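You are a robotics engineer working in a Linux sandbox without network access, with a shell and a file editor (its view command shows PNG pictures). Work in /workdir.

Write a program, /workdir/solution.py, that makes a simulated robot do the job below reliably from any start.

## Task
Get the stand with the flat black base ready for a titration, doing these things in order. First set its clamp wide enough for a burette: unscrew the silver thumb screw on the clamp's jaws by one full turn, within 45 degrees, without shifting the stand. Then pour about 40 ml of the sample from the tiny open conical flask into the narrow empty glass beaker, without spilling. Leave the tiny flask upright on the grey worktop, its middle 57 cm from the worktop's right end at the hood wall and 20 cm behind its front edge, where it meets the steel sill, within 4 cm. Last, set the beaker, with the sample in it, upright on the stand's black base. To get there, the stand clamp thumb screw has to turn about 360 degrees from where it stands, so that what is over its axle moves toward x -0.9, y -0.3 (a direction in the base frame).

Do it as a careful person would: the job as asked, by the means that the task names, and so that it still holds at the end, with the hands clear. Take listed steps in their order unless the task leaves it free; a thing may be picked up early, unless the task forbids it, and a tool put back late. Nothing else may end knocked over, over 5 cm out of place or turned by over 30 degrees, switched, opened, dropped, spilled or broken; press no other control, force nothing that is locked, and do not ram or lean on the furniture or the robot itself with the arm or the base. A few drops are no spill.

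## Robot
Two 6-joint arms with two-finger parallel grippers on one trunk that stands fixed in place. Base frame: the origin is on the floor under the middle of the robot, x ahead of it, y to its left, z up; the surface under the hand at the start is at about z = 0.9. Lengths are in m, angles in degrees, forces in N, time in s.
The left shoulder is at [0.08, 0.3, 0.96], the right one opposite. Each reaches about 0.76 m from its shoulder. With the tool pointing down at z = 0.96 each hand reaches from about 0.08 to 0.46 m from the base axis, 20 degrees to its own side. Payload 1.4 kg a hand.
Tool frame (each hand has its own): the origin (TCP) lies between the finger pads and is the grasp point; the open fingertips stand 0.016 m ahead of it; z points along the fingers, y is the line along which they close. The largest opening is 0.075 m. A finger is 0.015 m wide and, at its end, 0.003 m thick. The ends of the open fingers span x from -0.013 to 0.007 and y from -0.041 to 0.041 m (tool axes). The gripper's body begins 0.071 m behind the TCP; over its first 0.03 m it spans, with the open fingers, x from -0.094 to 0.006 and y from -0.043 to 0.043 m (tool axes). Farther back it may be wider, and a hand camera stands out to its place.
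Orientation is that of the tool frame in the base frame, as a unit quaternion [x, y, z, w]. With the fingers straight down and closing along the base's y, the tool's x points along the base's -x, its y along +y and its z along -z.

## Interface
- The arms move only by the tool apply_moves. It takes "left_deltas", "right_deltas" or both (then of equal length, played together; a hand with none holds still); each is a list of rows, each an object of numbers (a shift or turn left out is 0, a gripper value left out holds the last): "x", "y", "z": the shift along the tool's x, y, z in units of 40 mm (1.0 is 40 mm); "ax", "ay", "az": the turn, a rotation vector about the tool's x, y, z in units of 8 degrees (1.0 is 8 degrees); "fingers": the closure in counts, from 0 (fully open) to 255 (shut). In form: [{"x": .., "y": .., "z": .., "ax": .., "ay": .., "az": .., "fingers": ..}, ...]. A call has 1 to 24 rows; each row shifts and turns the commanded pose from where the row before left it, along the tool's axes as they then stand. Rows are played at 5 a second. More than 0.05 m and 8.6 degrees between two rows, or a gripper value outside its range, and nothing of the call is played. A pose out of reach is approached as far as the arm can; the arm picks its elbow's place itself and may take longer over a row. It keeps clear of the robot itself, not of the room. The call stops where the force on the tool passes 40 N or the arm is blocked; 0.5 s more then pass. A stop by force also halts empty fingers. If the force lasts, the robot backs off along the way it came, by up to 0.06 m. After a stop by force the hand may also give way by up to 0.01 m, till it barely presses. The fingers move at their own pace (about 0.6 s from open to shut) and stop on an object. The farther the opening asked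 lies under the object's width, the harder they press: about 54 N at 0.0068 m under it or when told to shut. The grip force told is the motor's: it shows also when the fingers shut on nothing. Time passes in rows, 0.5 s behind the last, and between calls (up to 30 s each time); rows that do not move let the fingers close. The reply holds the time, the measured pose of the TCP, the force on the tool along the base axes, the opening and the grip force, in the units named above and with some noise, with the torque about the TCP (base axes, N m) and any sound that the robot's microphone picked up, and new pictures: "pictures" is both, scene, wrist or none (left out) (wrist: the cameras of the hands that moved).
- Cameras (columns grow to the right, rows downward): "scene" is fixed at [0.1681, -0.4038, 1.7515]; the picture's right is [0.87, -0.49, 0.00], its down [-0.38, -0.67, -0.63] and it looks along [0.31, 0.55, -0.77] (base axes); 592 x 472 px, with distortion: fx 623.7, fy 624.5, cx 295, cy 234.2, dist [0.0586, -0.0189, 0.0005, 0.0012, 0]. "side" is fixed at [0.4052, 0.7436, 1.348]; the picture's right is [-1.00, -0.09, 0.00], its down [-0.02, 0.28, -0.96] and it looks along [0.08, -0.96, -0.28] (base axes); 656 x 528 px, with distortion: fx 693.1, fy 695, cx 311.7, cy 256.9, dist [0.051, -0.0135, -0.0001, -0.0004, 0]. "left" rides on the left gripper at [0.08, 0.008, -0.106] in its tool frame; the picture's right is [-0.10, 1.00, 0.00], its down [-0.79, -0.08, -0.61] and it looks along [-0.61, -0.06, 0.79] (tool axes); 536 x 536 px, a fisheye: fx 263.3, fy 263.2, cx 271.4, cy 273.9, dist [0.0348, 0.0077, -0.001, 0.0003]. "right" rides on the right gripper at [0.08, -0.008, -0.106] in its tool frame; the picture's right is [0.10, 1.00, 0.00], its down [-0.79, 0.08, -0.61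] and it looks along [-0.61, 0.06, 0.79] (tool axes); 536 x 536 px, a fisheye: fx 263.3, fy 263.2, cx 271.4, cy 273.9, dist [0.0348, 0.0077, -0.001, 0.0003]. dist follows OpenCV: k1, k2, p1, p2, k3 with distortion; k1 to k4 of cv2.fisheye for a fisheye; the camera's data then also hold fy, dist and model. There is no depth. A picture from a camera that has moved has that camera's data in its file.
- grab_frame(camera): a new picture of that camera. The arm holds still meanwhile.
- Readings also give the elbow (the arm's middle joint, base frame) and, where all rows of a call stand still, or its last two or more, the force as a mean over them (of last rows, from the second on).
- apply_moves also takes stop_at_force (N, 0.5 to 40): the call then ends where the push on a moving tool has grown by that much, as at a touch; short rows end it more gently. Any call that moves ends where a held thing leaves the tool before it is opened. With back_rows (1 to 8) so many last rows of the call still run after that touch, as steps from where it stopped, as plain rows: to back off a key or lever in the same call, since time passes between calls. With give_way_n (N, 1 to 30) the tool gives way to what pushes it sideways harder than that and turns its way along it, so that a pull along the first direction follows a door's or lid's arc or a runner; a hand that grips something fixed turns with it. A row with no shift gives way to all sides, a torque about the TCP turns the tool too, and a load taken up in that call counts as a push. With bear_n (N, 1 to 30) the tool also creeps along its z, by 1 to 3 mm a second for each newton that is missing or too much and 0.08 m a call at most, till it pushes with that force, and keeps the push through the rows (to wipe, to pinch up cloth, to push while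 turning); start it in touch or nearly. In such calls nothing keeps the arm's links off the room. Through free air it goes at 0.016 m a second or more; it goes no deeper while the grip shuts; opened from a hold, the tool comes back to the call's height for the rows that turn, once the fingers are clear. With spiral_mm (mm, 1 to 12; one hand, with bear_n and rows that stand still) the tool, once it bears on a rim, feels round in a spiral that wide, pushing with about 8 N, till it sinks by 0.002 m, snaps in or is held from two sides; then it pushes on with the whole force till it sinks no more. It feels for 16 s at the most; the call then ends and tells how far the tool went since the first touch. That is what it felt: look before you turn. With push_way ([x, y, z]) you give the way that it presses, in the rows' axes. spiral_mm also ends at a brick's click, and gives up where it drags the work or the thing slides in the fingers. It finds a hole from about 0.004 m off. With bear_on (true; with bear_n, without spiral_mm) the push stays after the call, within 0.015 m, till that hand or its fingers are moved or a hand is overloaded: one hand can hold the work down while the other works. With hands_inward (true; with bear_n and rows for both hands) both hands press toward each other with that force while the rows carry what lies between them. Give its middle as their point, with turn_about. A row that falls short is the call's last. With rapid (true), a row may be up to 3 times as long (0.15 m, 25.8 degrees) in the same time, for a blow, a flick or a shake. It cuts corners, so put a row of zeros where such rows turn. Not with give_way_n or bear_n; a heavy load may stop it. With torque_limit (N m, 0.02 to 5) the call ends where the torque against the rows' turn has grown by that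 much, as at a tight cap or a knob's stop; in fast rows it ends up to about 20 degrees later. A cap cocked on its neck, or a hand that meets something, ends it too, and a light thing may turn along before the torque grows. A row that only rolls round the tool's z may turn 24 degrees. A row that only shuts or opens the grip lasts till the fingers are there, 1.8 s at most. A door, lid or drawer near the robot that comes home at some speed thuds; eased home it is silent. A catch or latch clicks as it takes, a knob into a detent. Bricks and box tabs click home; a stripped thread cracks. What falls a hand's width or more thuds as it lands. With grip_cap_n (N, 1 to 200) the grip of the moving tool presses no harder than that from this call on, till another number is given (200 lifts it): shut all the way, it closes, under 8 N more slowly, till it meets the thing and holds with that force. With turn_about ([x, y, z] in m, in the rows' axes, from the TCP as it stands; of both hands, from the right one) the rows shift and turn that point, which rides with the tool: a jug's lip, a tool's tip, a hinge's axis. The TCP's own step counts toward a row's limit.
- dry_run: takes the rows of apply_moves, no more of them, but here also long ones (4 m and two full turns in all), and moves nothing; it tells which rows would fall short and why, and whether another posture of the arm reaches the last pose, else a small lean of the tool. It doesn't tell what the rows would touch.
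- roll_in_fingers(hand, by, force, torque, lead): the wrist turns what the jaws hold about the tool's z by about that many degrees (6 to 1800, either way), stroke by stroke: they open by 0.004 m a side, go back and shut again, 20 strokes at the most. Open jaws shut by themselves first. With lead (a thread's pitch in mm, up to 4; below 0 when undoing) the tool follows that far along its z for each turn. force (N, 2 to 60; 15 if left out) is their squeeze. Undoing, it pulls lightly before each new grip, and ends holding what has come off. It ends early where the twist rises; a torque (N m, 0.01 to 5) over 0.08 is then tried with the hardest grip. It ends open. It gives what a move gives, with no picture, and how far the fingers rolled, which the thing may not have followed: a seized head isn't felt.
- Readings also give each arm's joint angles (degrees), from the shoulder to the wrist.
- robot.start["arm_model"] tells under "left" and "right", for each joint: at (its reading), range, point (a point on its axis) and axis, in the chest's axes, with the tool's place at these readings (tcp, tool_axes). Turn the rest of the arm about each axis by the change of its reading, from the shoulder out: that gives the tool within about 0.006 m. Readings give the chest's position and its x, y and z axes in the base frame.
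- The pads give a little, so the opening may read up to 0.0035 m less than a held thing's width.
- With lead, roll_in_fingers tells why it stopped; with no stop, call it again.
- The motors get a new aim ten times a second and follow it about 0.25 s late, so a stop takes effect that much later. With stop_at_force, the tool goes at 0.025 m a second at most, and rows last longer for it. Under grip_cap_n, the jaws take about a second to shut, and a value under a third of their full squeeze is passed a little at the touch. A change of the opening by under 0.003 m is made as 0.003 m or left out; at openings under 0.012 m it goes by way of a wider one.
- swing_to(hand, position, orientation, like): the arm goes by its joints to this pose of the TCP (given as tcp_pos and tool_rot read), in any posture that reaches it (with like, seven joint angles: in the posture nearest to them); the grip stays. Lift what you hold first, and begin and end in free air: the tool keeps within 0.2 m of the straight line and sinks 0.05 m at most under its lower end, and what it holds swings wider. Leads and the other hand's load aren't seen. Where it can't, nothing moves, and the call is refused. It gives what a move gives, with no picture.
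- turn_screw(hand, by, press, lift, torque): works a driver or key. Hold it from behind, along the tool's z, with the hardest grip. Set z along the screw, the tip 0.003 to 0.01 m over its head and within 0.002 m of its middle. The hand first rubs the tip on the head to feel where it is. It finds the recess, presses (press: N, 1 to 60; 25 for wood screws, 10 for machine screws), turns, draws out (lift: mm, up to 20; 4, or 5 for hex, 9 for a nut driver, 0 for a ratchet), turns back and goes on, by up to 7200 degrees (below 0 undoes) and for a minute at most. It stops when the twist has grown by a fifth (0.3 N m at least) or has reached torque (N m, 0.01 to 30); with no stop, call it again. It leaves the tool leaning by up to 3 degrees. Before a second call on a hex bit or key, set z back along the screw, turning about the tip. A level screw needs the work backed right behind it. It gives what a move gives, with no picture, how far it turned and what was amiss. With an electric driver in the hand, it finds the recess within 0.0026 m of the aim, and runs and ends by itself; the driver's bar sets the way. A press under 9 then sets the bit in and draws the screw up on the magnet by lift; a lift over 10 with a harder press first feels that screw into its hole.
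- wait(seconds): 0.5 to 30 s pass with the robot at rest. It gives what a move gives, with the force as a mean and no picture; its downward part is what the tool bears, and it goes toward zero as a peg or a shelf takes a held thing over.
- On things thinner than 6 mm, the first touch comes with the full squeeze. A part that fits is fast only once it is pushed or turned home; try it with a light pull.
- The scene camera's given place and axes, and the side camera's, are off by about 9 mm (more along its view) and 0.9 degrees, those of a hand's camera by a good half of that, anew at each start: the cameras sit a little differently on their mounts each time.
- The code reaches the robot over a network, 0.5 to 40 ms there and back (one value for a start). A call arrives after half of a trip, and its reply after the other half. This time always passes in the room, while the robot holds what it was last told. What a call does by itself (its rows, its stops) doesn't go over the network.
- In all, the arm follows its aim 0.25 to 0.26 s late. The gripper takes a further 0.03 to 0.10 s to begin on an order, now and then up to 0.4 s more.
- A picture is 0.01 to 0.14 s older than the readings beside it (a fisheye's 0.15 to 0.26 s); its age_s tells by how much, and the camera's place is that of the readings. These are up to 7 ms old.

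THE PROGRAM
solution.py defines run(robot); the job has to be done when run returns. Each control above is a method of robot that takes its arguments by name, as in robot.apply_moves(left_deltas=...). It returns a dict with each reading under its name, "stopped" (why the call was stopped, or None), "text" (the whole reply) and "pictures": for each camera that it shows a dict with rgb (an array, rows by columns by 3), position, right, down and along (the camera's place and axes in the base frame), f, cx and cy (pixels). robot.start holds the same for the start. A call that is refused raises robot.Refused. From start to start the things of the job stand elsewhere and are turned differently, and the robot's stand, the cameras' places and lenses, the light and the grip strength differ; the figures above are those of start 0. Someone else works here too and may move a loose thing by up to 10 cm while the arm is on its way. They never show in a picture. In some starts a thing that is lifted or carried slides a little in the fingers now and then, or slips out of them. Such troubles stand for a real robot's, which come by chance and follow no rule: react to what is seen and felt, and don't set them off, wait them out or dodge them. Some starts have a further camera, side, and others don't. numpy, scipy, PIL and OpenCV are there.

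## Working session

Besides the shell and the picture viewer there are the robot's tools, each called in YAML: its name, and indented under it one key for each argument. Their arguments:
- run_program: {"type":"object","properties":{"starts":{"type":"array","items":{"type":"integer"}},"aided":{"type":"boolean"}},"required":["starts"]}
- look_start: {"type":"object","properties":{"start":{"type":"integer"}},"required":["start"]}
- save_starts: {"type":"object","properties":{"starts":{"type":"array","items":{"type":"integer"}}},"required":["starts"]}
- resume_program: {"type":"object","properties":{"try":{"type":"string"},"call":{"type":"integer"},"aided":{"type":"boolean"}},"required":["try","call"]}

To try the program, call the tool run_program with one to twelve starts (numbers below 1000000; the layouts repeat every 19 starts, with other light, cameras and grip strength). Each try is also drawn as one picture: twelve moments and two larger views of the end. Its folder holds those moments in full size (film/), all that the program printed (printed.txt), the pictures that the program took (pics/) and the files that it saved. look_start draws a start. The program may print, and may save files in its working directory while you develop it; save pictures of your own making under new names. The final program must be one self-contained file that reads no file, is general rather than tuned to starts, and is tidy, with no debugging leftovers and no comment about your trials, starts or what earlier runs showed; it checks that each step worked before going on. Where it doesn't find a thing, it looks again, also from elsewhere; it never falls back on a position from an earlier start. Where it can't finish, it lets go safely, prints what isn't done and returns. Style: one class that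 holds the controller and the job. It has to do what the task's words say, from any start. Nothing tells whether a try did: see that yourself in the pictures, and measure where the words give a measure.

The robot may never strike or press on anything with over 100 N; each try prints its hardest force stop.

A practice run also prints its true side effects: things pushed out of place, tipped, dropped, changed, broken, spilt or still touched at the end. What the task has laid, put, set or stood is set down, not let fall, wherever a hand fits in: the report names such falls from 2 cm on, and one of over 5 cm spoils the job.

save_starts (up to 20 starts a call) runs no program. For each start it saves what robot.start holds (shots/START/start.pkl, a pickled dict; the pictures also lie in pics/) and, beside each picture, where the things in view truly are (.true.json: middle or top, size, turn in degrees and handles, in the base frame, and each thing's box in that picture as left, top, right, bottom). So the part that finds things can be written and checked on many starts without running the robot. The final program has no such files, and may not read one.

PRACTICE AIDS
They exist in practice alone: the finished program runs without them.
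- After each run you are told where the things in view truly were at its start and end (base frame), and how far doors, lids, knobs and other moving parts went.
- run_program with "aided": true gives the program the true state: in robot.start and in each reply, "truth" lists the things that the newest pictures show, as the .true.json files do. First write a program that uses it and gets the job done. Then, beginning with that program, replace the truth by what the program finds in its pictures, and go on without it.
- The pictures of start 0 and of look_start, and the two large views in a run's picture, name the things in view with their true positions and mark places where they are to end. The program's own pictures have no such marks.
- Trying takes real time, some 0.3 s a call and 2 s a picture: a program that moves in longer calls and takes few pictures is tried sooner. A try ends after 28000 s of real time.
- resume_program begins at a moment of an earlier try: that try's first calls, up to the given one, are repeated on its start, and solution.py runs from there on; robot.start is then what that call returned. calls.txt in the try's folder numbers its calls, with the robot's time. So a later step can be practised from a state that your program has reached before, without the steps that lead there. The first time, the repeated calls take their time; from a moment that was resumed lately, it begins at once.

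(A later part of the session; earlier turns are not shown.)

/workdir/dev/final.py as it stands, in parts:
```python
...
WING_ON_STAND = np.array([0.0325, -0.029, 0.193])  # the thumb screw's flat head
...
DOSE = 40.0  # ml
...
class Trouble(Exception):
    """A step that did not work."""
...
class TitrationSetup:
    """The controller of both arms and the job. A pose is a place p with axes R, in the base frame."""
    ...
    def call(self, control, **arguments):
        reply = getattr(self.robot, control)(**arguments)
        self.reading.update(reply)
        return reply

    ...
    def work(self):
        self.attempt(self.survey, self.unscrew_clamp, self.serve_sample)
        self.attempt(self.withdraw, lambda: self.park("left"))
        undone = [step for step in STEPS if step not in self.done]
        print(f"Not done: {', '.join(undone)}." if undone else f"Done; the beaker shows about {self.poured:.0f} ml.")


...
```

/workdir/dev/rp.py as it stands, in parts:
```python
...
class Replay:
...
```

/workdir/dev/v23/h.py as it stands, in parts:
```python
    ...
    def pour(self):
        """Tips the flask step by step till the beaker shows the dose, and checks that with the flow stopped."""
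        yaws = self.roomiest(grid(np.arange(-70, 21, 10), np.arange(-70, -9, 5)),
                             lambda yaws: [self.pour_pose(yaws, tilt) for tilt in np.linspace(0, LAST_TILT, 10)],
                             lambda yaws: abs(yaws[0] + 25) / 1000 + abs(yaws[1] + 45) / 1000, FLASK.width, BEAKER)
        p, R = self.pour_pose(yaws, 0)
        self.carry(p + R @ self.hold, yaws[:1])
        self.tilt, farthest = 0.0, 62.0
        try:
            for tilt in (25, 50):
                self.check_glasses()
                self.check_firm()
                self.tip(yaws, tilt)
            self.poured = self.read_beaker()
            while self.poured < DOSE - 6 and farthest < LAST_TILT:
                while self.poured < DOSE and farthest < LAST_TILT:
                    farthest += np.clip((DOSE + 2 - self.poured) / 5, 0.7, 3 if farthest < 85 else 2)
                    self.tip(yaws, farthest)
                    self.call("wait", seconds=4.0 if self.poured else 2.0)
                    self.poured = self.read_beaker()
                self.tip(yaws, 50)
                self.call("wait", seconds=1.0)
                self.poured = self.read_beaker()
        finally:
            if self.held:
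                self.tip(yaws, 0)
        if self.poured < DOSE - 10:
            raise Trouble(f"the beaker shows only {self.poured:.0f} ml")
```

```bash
        taken = ndimage.binary_opening(odd > 0.06, np.ones((3, 3))) & (from_base > 0.025) & (cells[..., 0] > xs[front])
        taken = ndimage.binary_closing(taken, np.ones((5, 5)))
        depths = ndimage.distance_transform_edt(taken, (MAP_CELL / 3, MAP_CELL))
        heights = np.where(taken, 0.08 + 4 * depths, 0.01 * (from_base < 0))[::2, ::2]  # wide things count as tall
        things = [cells[::2, ::2][heights >= height] + height * Z for height in np.arange(0.005, 0.4, 0.015)]
        self.surroundings = spatial.KDTree(np.vstack(things + [self.on_stand(STAND_PARTS)]))
        return cells[front, right]

    def survey(self):
        """Calibrates the arms and finds the stand and the worktop's corner, from other places if it must."""
        for hand in HANDS:
            p = self.pose(hand)[0]
            self.move(hand, np.array([min(p[0], 0.33), p[1], 1.08]), aim(0, 65))
        for shift in ([0, 0, 0], [-0.03, 0.03, 0.04], [-0.05, -0.03, 0.02]):
            views = []
            for hand, side in zip(HANDS, (1, -1)):
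                poses = [((row[:3] + shift) * [1, side, 1], aim(*row[3:] * [side, 1, side])) for row in SURVEY]
                views += self.view_from(hand, poses)
                self.park(hand)
            self.calibrate(views)
            self.base = self.find_base(views)
            self.corner = None if self.base is None else self.map_worktop(views)
            if self.corner is not None:
                return
        raise Trouble("the stand or the worktop's edges were not found")

    # ---- Seeing the thumb screw

    def wing_outline(self, angle, eye):
        """The outline of the screw's wing from the eye, about its middle; at angle zero it stands upright."""
        axes, points, ways = turn(self.axle, angle) @ np.column_stack([Z, self.axle, np.cross(Z, self.axle)]), [], []
        for along, count in enumerate((10, 5, 1)):
            i, j = (along + 1) % 3, (along + 2) % 3
            for signs in grid([1, -1], [1, -1]):
                faces = axes[:, [i, j]] * signs
                if ((eye - self.wing) @ faces).prod() < 0:
                    offsets = 0.9 * WING[along] * ((2 * np.arange(count) + 1) / count - 1)
                    points.append(faces @ WING[[i, j]] + np.outer(offsets, axes[:, along]))
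                    ways.append(np.tile(axes[:, along], (count, 1)))
        return np.vstack(points), np.vstack(ways)

    def wing_scores(self, view, angles, reach):
        """How well the wing fits the picture, by angle and by its shift in half pixels (columns, rows).

        A fit close by counts too, at a small cost, since the camera's pose is a little uncertain."""
        offsets, near = span(reach, 0.5), span(2.5, 0.5)
        shifts, scores = grid(offsets, offsets)[:, None], []
        for angle in angles:
            points, ways = self.wing_outline(angle, view.p)
            pixels, normals = trace(view, self.wing + points, ways)
            scores.append(edge_likeness(view, pixels + shifts, normals).mean(1).reshape(len(offsets), -1))
        return ndimage.grey_dilation(np.array(scores), structure=-0.012 * np.add.outer(near ** 2, near ** 2)[None])

    def locate_wing(self, views, reach):
        """Searches round the expected place for the wing's middle. Tells its angle and how well it fits."""
        angles, shifts = np.arange(0, 180, 5), grid(*[span(reach, 0.0005)] * 3)
        total = np.zeros((len(angles), 1)) - 0.03 * (shifts ** 2).sum(1) / reach ** 2
        for view in views:
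            moved = project(view, self.wing + shifts) - project(view, self.wing)
            pixels = np.ceil(np.abs(moved).max())
            columns, rows = np.int32(np.round(2 * (moved + pixels))).T
            total += self.wing_scores(view, angles, pixels)[:, columns, rows] / len(views)
        angle, shift = np.unravel_index(total.argmax(), total.shape)
        self.wing = self.wing + shifts[shift]
        return angles[angle], total.max()

    def view_screw(self, back):
        first, _, last = self.stroke.angles
        return self.view_from("right", [self.stroke_pose(angle, back) for angle in np.linspace(last, first, 3)])

    def survey_screw(self):
        """Looks at the screw from afar and from near, and tells the wing's angle. Seeks the stand anew if it must."""
        for again, reach in enumerate((0.008, 0.012, 0.012)):
            if again:
                self.leave_screw()
                self.survey()
                self.plan_screw()
            self.stand_by_screw()
            self.set_opening("right", OPEN)
            views = self.view_from("right", [self.screw_pose(rise, 0.0, 0.075, 80) for rise in (54, 76, 98)])
            if not self.stand_shows(views, 0.6):
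                continue
            views += self.view_screw(0.04)
            self.calibrate(views)
            self.set_opening("right", WING_OPENING)
            angle, score = self.locate_wing(views, reach)
            if score > 0.42:
                return angle
        raise Trouble("the thumb screw was not found")

    # ---- Turning the thumb screw

    def screw_pose(self, rise, roll, back, slant=SLANT):
        """The tool's pose with the wing between its pads, or drawn back from there, rise degrees round the axle."""
        radial = turn(self.axle, rise) @ Z
        y = np.cross(self.axle, radial)
        z = -turn(y, slant) @ self.axle
        R = np.column_stack([np.cross(y, z), y, z]) @ turn(Z, roll)
        return self.wing - R @ WING_IN_TOOL + back * (radial + 0.12 * self.axle), R

    def pad_pose(self, angle, rise, back, further=0.0):
        """The pose at this rise that is rolled so that the pads stand at this angle round the axle.

        further turns that pose on about the axle with no change of the roll."""
        roll = np.degrees(np.arctan(np.tan(np.radians(rise - angle)) / np.cos(np.radians(SLANT))))
        return self.screw_pose(rise + further, roll, back)

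    def stroke_pose(self, angle, back=0.0, further=0.0):
        return self.pad_pose(angle, np.interp(angle, self.stroke.angles, self.stroke.rises), back, further)

    def plan_screw(self):
        """Expects the screw by the stand's place, and plans a stroke as long as the arm reaches round it.

        The stroke is the pads' angles and the hand's rises from its start to its end."""
        self.axle = rot(self.base[3] * Z) @ np.cross(Z, SCREW_TOP_MOVES)
        self.wing = self.on_stand(WING_ON_STAND)

        def reached(angles, rises):
            return [(angle, rise) for angle, rise in grid(angles, rises)
                    if self.reaches("right", [self.pad_pose(angle, rise, back) for back in (-0.012, 0.04)], spare=2.0)]

        starts, ends = reached([30], range(54, 70)), reached(range(100, 123, 2), range(89, 102, 2))
        if not starts or not ends:
            raise Trouble("the right hand does not reach round the thumb screw")
        last, top = max(ends)
        self.stroke = Record(angles=(41, top - 9, last), rises=(starts[0][1], top - 7, top))

    def stand_by_screw(self):
        self.move("right", *self.screw_pose(60, 0.0, 0.14, 80))

    def leave_screw(self):
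        self.set_opening("right", WING_OPENING)
        self.stand_by_screw()
        self.park("right")

    def make_stroke(self, angle, wanted):
        """Pinches the wing and turns it one stroke, by what is wanted at the most. Tells how far it should have gone.

        A pinch swings the wing flat to the pads, so where that would turn it back, it is taken by its ends."""
        angles, rises = self.stroke.angles, self.stroke.rises
        ahead = (angle - angles[0]) % 180
        start = angles[0] + (ahead if ahead < 65 else max(ahead - 86, -15) if ahead < 112 else 0)
        swing = (start - angle + 90) % 180 - 90
        self.approach("right", self.stroke_pose(start, 0.025)[0], *self.stroke_pose(start), within=0.003)
        widths = [self.grip("right", WING_FORCE)]
        by_ends, gone = widths[0] > 0.012, 0.0

        def pose_after(sweep, back=0.0):
            return self.stroke_pose(start, back, sweep) if by_ends else self.stroke_pose(start + sweep, back)

        if widths[0] > 0.001:
            room = rises[-1] - np.interp(start, angles, rises) if by_ends else angles[-1] - start
            whole = np.clip(wanted - (8 if by_ends else swing), 1, room)
            sweeps = whole * eased(1.5 + whole / 20)
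            self.follow("right", [pose_after(sweep) for sweep in sweeps], torque_limit=0.6)
            axes = self.pose("right")[1]
            gone = max(sweeps, key=lambda sweep: np.trace(pose_after(sweep)[1].T @ axes))
            widths.append(self.call("wait", seconds=1.0)["right_grip_width"])
        self.set_opening("right", WING_OPENING)
        self.move("right", *pose_after(gone, 0.025), speed=0.035)
        return gone + swing * any(0.001 < width < 0.012 for width in widths)

    def turn_wing(self):
        """Turns the screw stroke by stroke, and counts its turn by the wing's angle in the pictures."""
        first = angle = self.survey_screw()
        for _ in range(MOST_STROKES):
            if angle - first > FULL_TURN - 20:
                break
            expected = angle + self.make_stroke(angle, first + FULL_TURN - angle)
            seen, score = self.locate_wing(self.view_screw(0.025), 0.003)
            if score < 0.4 or abs((seen - expected + 90) % 180 - 90) > 25:
                seen = self.survey_screw()
            angle = expected + (seen - expected + 110) % 180 - 110  # the wing looks the same after half a turn
        if abs(angle - first - FULL_TURN) > 40:
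            raise Trouble(f"the thumb screw has turned by {angle - first:.0f} degrees")

    def unscrew_clamp(self):
        self.plan_screw()
        try:
            self.turn_wing()
            self.done.add(UNSCREW)
        finally:
            self.leave_screw()

    # ---- Seeing the glassware

    @staticmethod
    def glass_outline(glass, eye):
        """The silhouette and the rings of a glass, seen from the eye; all in the glass's own axes."""
        corners, ways = along_line(glass.profile, 0.003)
        slopes = ways[:, 0] / ways[:, 1]
        cosines = (corners[:, 0] + slopes * (eye[2] - corners[:, 1])) / np.hypot(eye[0], eye[1])
        radii, heights, slopes, cosines = np.array([*corners.T, slopes, cosines])[:, np.abs(cosines) < 1]
        facing, points, ways = np.arctan2(eye[1], eye[0]), [], []
        for side in (1, -1):
            outward = circle(1.0, facing + side * np.arccos(cosines))[0]
            points.append(radii[:, None] * outward + np.outer(heights, Z))
            ways.append(unit(np.cross(outward - np.outer(slopes, Z), eye - points[-1])))
        for radius, height, reach in glass.rings:
            ring, along = circle(radius, facing + np.radians(span(reach, np.degrees(0.003 / radius))))
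            points.append(ring + height * Z)
            ways.append(along)
        return np.vstack(points), np.vstack(ways)

    def glass_scores(self, glass, views, centres, shifts, blur):
        """Places round the centres, and how well the pictures show the glass standing at each of them."""
        scores = np.zeros((len(centres), len(shifts)))
        for view in views:
            maps = edge_maps(view, blur)
            last_spot = np.array(maps.shape[:0:-1]) - 1
            for score, centre in zip(scores, centres):
                points, ways = self.glass_outline(glass, view.p - centre)
                pixels, normals = trace(view, centre + points, ways)
                kinds = np.int32(np.round(np.arctan2(normals[:, 1], normals[:, 0]) * 12 / np.pi)) % 12
                slopes = np.array([project(view, centre + points + 0.001 * axis) - pixels for axis in (X, Y, Z)]) * 1000
                spots = np.clip(pixels + np.tensordot(shifts, slopes, 1) + 1.5, 0, last_spot).astype(int)
                score += maps[kinds, spots[..., 1], spots[..., 0]].mean(1) / len(views)
        return (centres[:, None] + shifts).reshape(-1, 3), scores.ravel()

    def find_glass(self, glass, views, around, reach):
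        """The glass's foot within reach of a place, and how well it fits there."""
        centres = self.on_ground(around + grid(span(reach, 0.021), span(reach, 0.021), [0]))
        for shifts, blur in ((grid(span(0.009, 0.003), span(0.009, 0.003), [0]), 1.2),
                             (grid(span(0.004, 0.0005), span(0.004, 0.0005), span(0.005, 0.001)), 0.6)):
            places, scores = self.glass_scores(glass, views, centres, shifts, blur)
            centres = places[scores.argmax()][None]
        return centres[0], scores.max()

    def sight(self, glass, view):
        """The glass's foot as the picture shows it, if its known place is in view. Raises Mishap where it is gone."""
        known = self.feet[glass.name]
        outline = project(view, known + self.glass_outline(glass, view.p - known)[0])
        shown = np.isfinite(sample(view.grey, outline)).mean()
        if shown < 0.5:
            return known
        shifts = grid(span(0.005, 0.001), span(0.005, 0.001), span(0.002, 0.001))
        places, scores = self.glass_scores(glass, [view], known[None], shifts, 0.6)
        if scores.max() < self.least_likeness * shown:
            self.least_likeness *= 0.85  # so that a glass that merely shows poorly cannot halt the job
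            raise Mishap(f"the {glass.name} is not where it was")
        return places[scores.argmax()]

    def note_slide(self, view):
        """Finds the held glass in the picture and notes how far it has slid down between the fingers."""
        (p, R), upright, edges = self.pose("left"), aim(0, self.held.pitch), self.held.hanging
        axes = R @ upright.T
        own = placed(view, (view.p - p - R @ self.hold) @ axes, axes.T @ view.R)
        places, scores = self.glass_scores(edges, [own], np.outer(np.arange(-6, 2), 0.005 * Z),
                                           grid(span(0.012, 0.002), span(0.006, 0.001), span(0.002, 0.001)), 1.0)
        firm, lower = places[:, 2] > -0.006, places[:, 2] < -0.0105
        if scores[lower].max() > scores[firm].max() + edges.lead:
            self.hold, self.slid = self.hold + places[lower][scores[lower].argmax(), 2] * Z @ upright, True

    def check_glasses(self):
        """Sees to it that the glass at hand and the beaker are where they should be. Gives the picture."""
        view = self.look("left")
        if self.held:
            self.note_slide(view)
        elif self.reached_for is FLASK:
            self.sight(FLASK, view)
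        if self.held is not BEAKER:
            self.sight(BEAKER, view)
        return view

    def check_firm(self):
        """Like check_glasses, for moves that need the held glass just where it was gripped."""
        view = self.check_glasses()
        if self.slid:
            raise Mishap(f"the {self.held.name} has slid in the fingers")
        return view

    def view_glassware(self, middle, distance):
        """Pictures of a place on the worktop from three sides, each from as steep and near as there is room."""
        views = []
        for yaw, steepest in ((-40, 48), (-16, 32), (4, 56)):
            for back, pitch in grid([0, 0.03, 0.06, 0.1], np.arange(steepest, 30, -4)):
                R = aim(yaw, pitch)
                p = middle + 0.04 * Z - R @ [0.05, 0, distance - 0.106] + back * unit([-0.7, 0.4, 0.6])
                way = between(self.pose("left"), (p, R), np.linspace(0.3, 1, 8))
                if self.clearances(way, OPEN).min() > 0.015 and self.reaches("left", way[-1:], spare=10.0):
                    views += self.view_from("left", way[-1:])
                    break
        return views

    def survey_glassware(self):
        """Finds both glasses, from farther off if it must. Gives the pictures."""
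        self.set_opening("left", OPEN)
        middle = self.on_ground(np.mean(list(self.feet.values()), 0))
        for distance in (0.22, 0.26, 0.3):
            views = self.view_glassware(middle, distance)
            if len(views) >= 2:
                self.calibrate(views)
                found = {glass.name: self.find_glass(glass, views, middle, 0.21) for glass in (FLASK, BEAKER)}
                if min(score for _, score in found.values()) > 0.16:
                    self.feet = {name: foot for name, (foot, _) in found.items()}
                    return views
            self.park("left")
        raise Trouble("the flask and the beaker were not both found standing")

    # ---- Handling the glassware

    def clearances(self, poses, opening, apart_from=None):
        """How far the left hand and what it holds keep from all else, at each of the poses."""
        parts = [HAND_BULK] + self.finger_parts(opening)
        if self.held:
            for radius, height, _ in self.held.rings:
                ring = circle(radius, np.arange(12) * np.pi / 6)[0] + height * Z
                parts.append(self.hold + ring @ aim(0, self.held.pitch))
        places, axes = map(np.array, zip(*poses))
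        points = places[:, None] + np.vstack(parts) @ axes.transpose(0, 2, 1)
        gaps = np.minimum(self.surroundings.query(points, distance_upper_bound=0.04)[0], 0.04)
        for glass in (FLASK, BEAKER):
            if glass is not self.held and glass is not apart_from:
                x, y, z = np.moveaxis(points - self.feet[glass.name], -1, 0)
                radii = np.interp(z, *glass.profile.T[::-1]) + 0.003
                gaps = np.minimum(gaps, np.maximum(np.hypot(x, y) - radii, z - glass.height))
        return gaps.min(1)

    def roomiest(self, choices, way_of, cost_of, opening, apart_from=None):
        """The choice whose way the left arm reaches with the most room and the least cost."""
        ways = [way_of(choice) for choice in choices]
        gaps = self.clearances([pose for way in ways for pose in way], opening, apart_from).reshape(len(ways), -1)
        costs = (np.maximum(1 - gaps / 0.035, 0) ** 3).mean(1) + [cost_of(choice) for choice in choices]
        for index in np.argsort(costs):
            if gaps[index].min() > 0.004 and self.reaches("left", ways[index], spare=12.0):
                return choices[index]
        raise Trouble("the left hand has no room at the glassware")

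    def glass_pose(self, glass, foot, yaw, out=0.0):
        """The tool's pose that holds the glass at this place, or that share of the way in short of it."""
        R, (back, up) = aim(yaw, glass.pitch), glass.way_in
        hold = self.hold if self.held else glass.in_tool - glass.grip_height * Z @ R
        return foot - R @ hold + out * (up * Z - back * aim(yaw, 0)[:, 2]), R

    def held_place(self):
        """Where the held glass's foot is, and the hand's yaw."""
        p, R = self.pose("left")
        return p + R @ self.hold, np.degrees(np.arctan2(R[1, 2], R[0, 2]))

    def check_grip(self):
        if abs(self.reading["left_grip_width"] - self.held.width) > 0.009 or "left the tool" in self.reading["text"]:
            name, self.held = self.held.name, None
            raise Mishap(f"the {name} is not between the fingers")

    def bear(self, poses):
        """Takes the held glass through the poses."""
        arrived = self.follow("left", poses)
        self.check_grip()
        if not arrived:
            raise Mishap(f"the arm was stopped with the {self.held.name}")

    def take(self, glass):
        """Grips the glass and lifts it a little. Keeps an eye on the glassware on the way to it."""
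        foot = self.feet[glass.name]

        def way_in(yaw):
            before, halfway, there = (self.glass_pose(glass, foot, yaw, out) for out in (1.0, 0.5, 0.0))
            over = np.r_[before[0][:2], foot[2] + 0.17], before[1]
            return [over, *between(over, before, [0.5]), before, halfway, there]

        heading = self.roomiest(np.arange(-60, 21, 5), way_in, lambda yaw: abs(yaw + 20) / 1000, glass.opening, glass)
        above, _, in_front, _, around = way_in(heading)
        self.set_opening("left", glass.opening)
        for pose in (above, in_front):
            self.move("left", *pose, speed=0.08)
            self.reached_for = glass
            self.check_glasses()
        self.approach("left", in_front[0], *around, within=0.004)
        self.check_glasses()
        self.grip("left", glass.force)
        (p, R), up = self.pose("left"), glass.grip_height * Z
        self.held, self.slid = glass, False
        self.hold = (R.T @ (foot + up - p)) * [1, 0, 1] - up @ aim(0, glass.pitch)
        self.check_grip()
        self.arms["left"].load = glass.weight
        self.bear([self.glass_pose(glass, foot + share * CARRY_HEIGHT * Z, heading) for share in eased(1.2)])
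        self.check_firm()

    def carry(self, goal, yaws):
        """Carries the held glass level to the goal, round what is in its way; the hand ends at one of the yaws.

        A route is that last yaw, the way's bulge in x and y, and how early the hand turns."""
        glass, (foot, yaw) = self.held, self.held_place()
        start = np.r_[foot[:2], goal[2], yaw]

        def way(route, shares):
            end = np.r_[goal, route[0]]
            bend = (start + end) / 2 + [route[1], route[2], 0, route[3] * (route[0] - yaw)]
            points = [(1 - s) ** 2 * start + 2 * s * (1 - s) * bend + s * s * end for s in shares]
            return [self.glass_pose(glass, point[:3], point[3]) for point in points]

        def cost(route):
            return abs(route[0] + 25) / 1000 + np.hypot(*route[1:3]) / 3 + abs(route[3]) / 100

        routes = grid(yaws, span(0.15, 0.05), span(0.15, 0.05), [-0.5, 0, 0.5])
        best = self.roomiest(routes, lambda route: way(route, np.linspace(0.1, 1, 10)), cost, glass.width)
        length = np.linalg.norm(goal - foot) + np.hypot(*best[1:3]) / 2 + abs(best[0] - yaw) / 400
        parts = int(np.ceil(length / 0.07))
        for part in range(parts):
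            foot, heading = self.held_place()
            if goal[2] - foot[2] > 0.008:
                self.bear([self.glass_pose(glass, foot + share * (goal - foot) * Z, heading) for share in eased(0.8)])
            self.bear(way(best, (part + eased(0.6 + length / parts / 0.04)) / parts))
            self.check_glasses()

    def set_down(self):
        """Lowers the held glass till something bears it, which shows as the hand lags behind its command."""
        glass, (foot, yaw) = self.held, self.held_place()
        for depth in np.arange(0, 0.07, 0.005):
            self.bear([self.glass_pose(glass, foot - (depth + 0.005 * share) * Z, yaw) for share in eased(0.6)])
            place = self.held_place()[0]
            lag, over = place[2] - foot[2] + depth + 0.005, place[2] - self.on_ground(place)[2]
            if lag > (0.006 if over < 0.007 else 0.013):
                self.arms["left"].load = 0.0
                self.feet[glass.name] = place
                self.move("left", *self.pose("left"))
                return
        raise Trouble(f"nothing bears the {glass.name}")

    def withdraw(self):
        """Sets down what the left hand holds, opens it and draws it clear of the glassware."""
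        if self.held:
            self.set_down()
        glass, self.reached_for, self.held, self.arms["left"].load = self.reached_for, None, None, 0.0
        if glass:
            self.set_opening("left", glass.opening)
            p, R = self.pose("left")
            p = p + glass.way_in[1] * Z - glass.way_in[0] * unit(R[:, 2] * [1, 1, 0])
            self.move("left", p, speed=0.05)
            self.move("left", np.r_[p[:2], max(p[2], self.base[2] + 0.15)], speed=0.08)

    def put(self, goal):
        """Carries the held glass to the goal and leaves it there."""
        yaws = [yaw for yaw in range(-60, 11, 10)
                if self.reaches("left", [self.glass_pose(self.held, goal + 0.09 * Z, yaw, 1.0)], spare=8.0)]
        self.carry(goal + CARRY_HEIGHT * Z, yaws or [-30])
        self.withdraw()

    # ---- Pouring

    def pour_pose(self, yaws, tilt):
        """The tool's pose that tips the flask sideways and a little forward, with its lip over the beaker.

        The hand keeps the first of the yaws while its camera hangs low, and then swings to the second."""
        yaw = np.interp(tilt, (25, FIRST_TILT), yaws)
        way = aim(yaw - 60, 0)[:, 2]
        tipped = turn(np.cross(Z, way), tilt)
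        before, height = (np.interp(tilt, LIP_WAY[:, 0], column) for column in LIP_WAY.T[1:])
        foot = self.feet[BEAKER.name] + height * Z - before * way - tipped @ (FLASK.height * Z + FLASK_LIP * way)
        R = tipped @ aim(yaw, FLASK.pitch)
        return foot - R @ self.hold, R

    def tip(self, yaws, tilt):
        start, self.tilt = self.tilt, tilt
        shares = eased(0.6 + abs(tilt - start) / 15)
        self.bear([self.pour_pose(yaws, start + share * (tilt - start)) for share in shares])

    def read_beaker(self):
        """How many ml the beaker is seen to hold. The liquid's surface shows as a greenish disc."""
        view = self.check_firm()
        foot, heights = self.sight(BEAKER, view), np.arange(0.0, 0.04, 0.00025)
        bands = np.log(ndimage.gaussian_filter(np.float32(view.rgb), (0.8, 0.8, 0)) + 5)
        tint = np.where(np.isnan(view.grey), np.nan, bands[..., 1] - bands[..., 0])
        near_side = circle(BEAKER_BORE, np.arctan2(*(view.p - foot)[1::-1]) + np.radians(span(55, 1.5)))[0]
        tints = sample(tint, project(view, foot + near_side + heights[:, None, None] * Z))
        steps = 15 * np.nan_to_num(ndimage.gaussian_filter1d(tints, 6, axis=0, order=1)).mean(1)
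        steps[np.abs(heights - 0.02) >= 0.013] = 0
        return np.interp(heights[steps.argmax()], *BEAKER_SCALE) if steps.max() > 0.012 else 0.0

    def pour(self):
        """Tips the flask step by step till the beaker shows the dose, and checks that with the flow stopped."""
        yaws = self.roomiest(grid(np.arange(-70, 21, 10), np.arange(-70, -9, 5)),
                             lambda pair: [self.pour_pose(pair, tilt) for tilt in np.linspace(0, LAST_TILT, 10)],
                             lambda pair: abs(pair[0] + 25) / 1000 + abs(pair[1] + 45) / 1000, FLASK.width, BEAKER)
        p, R = self.pour_pose(yaws, 0)
        self.carry(p + R @ self.hold, yaws[:1])
        self.tilt, farthest = 0.0, FIRST_TILT
        try:
            for tilt in (DRY_TILT / 2, DRY_TILT):
                self.check_firm()
                self.tip(yaws, tilt)
            self.poured = min(self.poured, self.read_beaker())
            while self.poured < DOSE - 6 and farthest < LAST_TILT:
                while self.poured < DOSE and farthest < LAST_TILT:
                    farthest += np.clip((DOSE + 2 - self.poured) / 5, 0.7, 3 if farthest < 85 else 2)
                    self.tip(yaws, farthest)
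                    self.call("wait", seconds=4.0 if self.poured else 2.0)
                    self.poured = self.read_beaker()
                self.tip(yaws, DRY_TILT)
                self.call("wait", seconds=1.0)
                self.poured = self.read_beaker()
        finally:
            if self.held:
                self.tip(yaws, 0)
        if abs(self.poured - DOSE) > 10:
            raise Trouble(f"the beaker shows {self.poured:.0f} ml")
        self.done.add(POUR)

    # ---- The job

    def next_step(self, spare_place):
        """Looks at the glassware and does the first step that is due. Tells whether all of them hold."""
        if not self.stand_shows(self.survey_glassware(), 0.35):
            self.survey()
        flask, beaker = self.feet[FLASK.name], self.feet[BEAKER.name]
        flask_goal, beaker_goal = self.corner + FLASK_FROM_CORNER, self.on_stand(BEAKER_ON_BASE)
        if POUR not in self.done or np.linalg.norm(flask - flask_goal) > 0.022:
            self.done.discard(PLACE_FLASK)
            if np.linalg.norm(beaker - flask_goal) < 0.08:
                self.take(BEAKER)
                self.put(spare_place)
                return False
            self.take(FLASK)
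            if POUR not in self.done:
                self.pour()
            self.put(flask_goal)
            return False
        self.done.add(PLACE_FLASK)
        if np.linalg.norm(beaker - beaker_goal) > 0.018:
            self.take(BEAKER)
            self.put(beaker_goal)
            return False
        self.done.add(PLACE_BEAKER)
        return True

    def serve_sample(self):
        """Pours the sample and places both glasses; after a mishap it looks again and goes on."""
        beside_stand = self.on_ground(self.base[:3] + 0.1 * Y)
        views = [view for view in self.views if view.hand == "left"][-len(SURVEY):]
        self.feet = {glass.name: self.find_glass(glass, views, beside_stand, 0.23)[0] for glass in (FLASK, BEAKER)}
        spare_place = self.on_ground(self.feet[BEAKER.name])
        for _ in range(12):
            try:
                self.withdraw()
                if self.next_step(spare_place):
                    return
            except Mishap as mishap:
                print(f"Beginning the step anew, since {mishap}.")
        raise Trouble("the glassware does not stay in the fingers or at its place")

    def attempt(self, *steps):
        """Does the steps in their order, till one of them fails."""
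        try:
            for step in steps:
                step()
        except (Trouble, self.robot.Refused) as trouble:
            print(f"Stopping, since {trouble}.")

    def work(self):
        self.attempt(self.survey, self.unscrew_clamp, self.serve_sample)
        self.attempt(self.withdraw, lambda: self.park("left"))
        undone = [step for step in STEPS if step not in self.done]
        print(f"Not done: {', '.join(undone)}." if undone else f"Done; the beaker shows about {self.poured:.0f} ml.")


def run(robot):
    TitrationSetup(robot).work()
E
python3 -m py_compile final.py && awk 'length>120{print FILENAME": "FNR": "length}' final.py; wc -l final.py; cat rp.py; python3 -m pyflakes final.py 2>&1 | head
```

```text
1249 final.py
import pickle,glob,sys,os,numpy as np
def rundir(run): return sorted(glob.glob(f'/workdir/runs/{run}*'))[0] if not os.path.isdir(f'/workdir/runs/{run}') else f'/workdir/runs/{run}'
def readlog(run):
    f=open(rundir(run)+'/log.pkl','rb'); start=pickle.load(f); L=[]
    while True:
        try: L.append(pickle.load(f))
        except EOFError: return start,L
class End(BaseException): pass
class Replay:
    class Refused(Exception): pass
    def __init__(s,run): s.start,s.L=readlog(run); s.n=0
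    def __getattr__(s,name):
        if name.startswith('__'): raise AttributeError(name)
        def f(**kw):
            if s.n>=len(s.L) or s.L[s.n][0]!=name: raise End(f'call {s.n} {name}')
            s.n+=1; return s.L[s.n-1][2]
        return f
python3.13: No module named pyflakes
```

```bash
cd /workdir/dev; export OMP_NUM_THREADS=1; python3 - <<'E'
s=open('final.py').read()
s=s.replace('''        if abs(self.poured - DOSE) > 10:
            raise Trouble(f"the beaker shows {self.poured:.0f} ml")''','''        if self.poured < DOSE - 10:
            raise Trouble(f"the beaker shows only {self.poured:.0f} ml")''')
open('final.py','w').write(s)
E
cat > cmp.py <<'E'
import sys,rp,numpy as np,time,final as F
F.WING_ON_STAND[2]=0.191
for run in sys.argv[1:]:
    r=rp.Replay(run); j=F.TitrationSetup(r); call=j.call; worst=[0,None]; t=time.time()
    def c(control,**kw):
        if r.n<len(r.L) and r.L[r.n][0]==control:
            old=r.L[r.n][1]
            if set(old)!=set(kw): print('keys differ',r.n,list(old),list(kw))
            for k in kw:
                if k.endswith('deltas') and k in old:
                    if len(kw[k])!=len(old[k]): print('rows differ',r.n,len(kw[k]),len(old[k])); continue
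                    d=max(abs(a[x]-b[x]) for a,b in zip(kw[k],old[k]) for x in a)
                    if d>worst[0]: worst[:]=d,r.n
        return call(control,**kw)
    j.call=c
    fb=j.fit_base
    def f(v,s):
        p,sh=fb(v,s); print('  fit',len(v),round(sh,2),((p-s)*1000).round(1)); return p,sh
    j.fit_base=f
    try: j.work()
    except rp.End as e: print('END',e)
    print(run,r.n,len(r.L),'worst',worst,round(time.time()-t))
E
(python3 cmp.py 023_start200 023_start202 > c1.out 2>&1 &) ; python3 cmp.py 023_start204 023_start205; sleep 8; cat c1.out
```

```text
  fit 16 0.89 [ 9.  -4.9 -6.8  3.3]
  fit 3 0.8 [ -1.5  -0.9   3.6 -16.5]
  fit 3 0.76 [-3.1 -0.4 -0.3 12.1]
  fit 3 0.72 [ 1.3 -2.7 -0.8 10.1]
  fit 3 0.78 [ 1.6 -2.7 -1.9 10.9]
Done; the beaker shows about 39 ml.
023_start204 348 348 worst [2.749088595654925e-08, 111] 62
  fit 16 0.92 [ 6.1  1.1 -3.7 21.5]
  fit 3 0.83 [-1.6 -2.3  5.2 -6.6]
  fit 3 0.74 [-0.5  0.7 -0.2  9.2]
  fit 3 0.79 [ 1.3 -0.1 -0.5  8. ]
  fit 3 0.82 [ 2.2 -0.4 -0.9  6.6]
Done; the beaker shows about 37 ml.
023_start205 351 351 worst [1.626879433946904e-08, 115] 58
  fit 16 0.91 [ 6.9 -0.8 -5.1 -7.1]
  fit 3 0.74 [  0.6   1.2   2.5 -17.9]
  fit 3 0.76 [-3.2  3.6  2.2 10.6]
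  fit 3 0.67 [-4.2  4.3  3.  13.2]
  fit 3 0.75 [-1.   1.8  1.3  9.4]
Done; the beaker shows about 42 ml.
023_start200 364 364 worst [5.318680793009456e-08, 112] 57
  fit 16 0.93 [  9.6  -8.4 -10.3 -31.9]
  fit 3 0.84 [ -0.6   0.1   2.  -16.2]
  fit 3 0.66 [-1.   0.5 -1.1 13.1]
  fit 3 0.77 [-2.3  1.9  0.5 22.8]
  fit 3 0.68 [-1.6  0.6  0.1 19.7]
Done; the beaker shows about 40 ml.
023_start202 336 336 worst [5.621105150788175e-08, 96] 50
```

```bash
cd /workdir/dev; sed -i 's/self.stand_shows(views, 0.6)/self.stand_shows(views, 0.55)/' final.py; cp final.py ../solution.py; python3 -m py_compile ../solution.py; md5sum ../solution.py
```

```text
98c20c8b7a317e92c45a5423165e0dd5  ../solution.py
```

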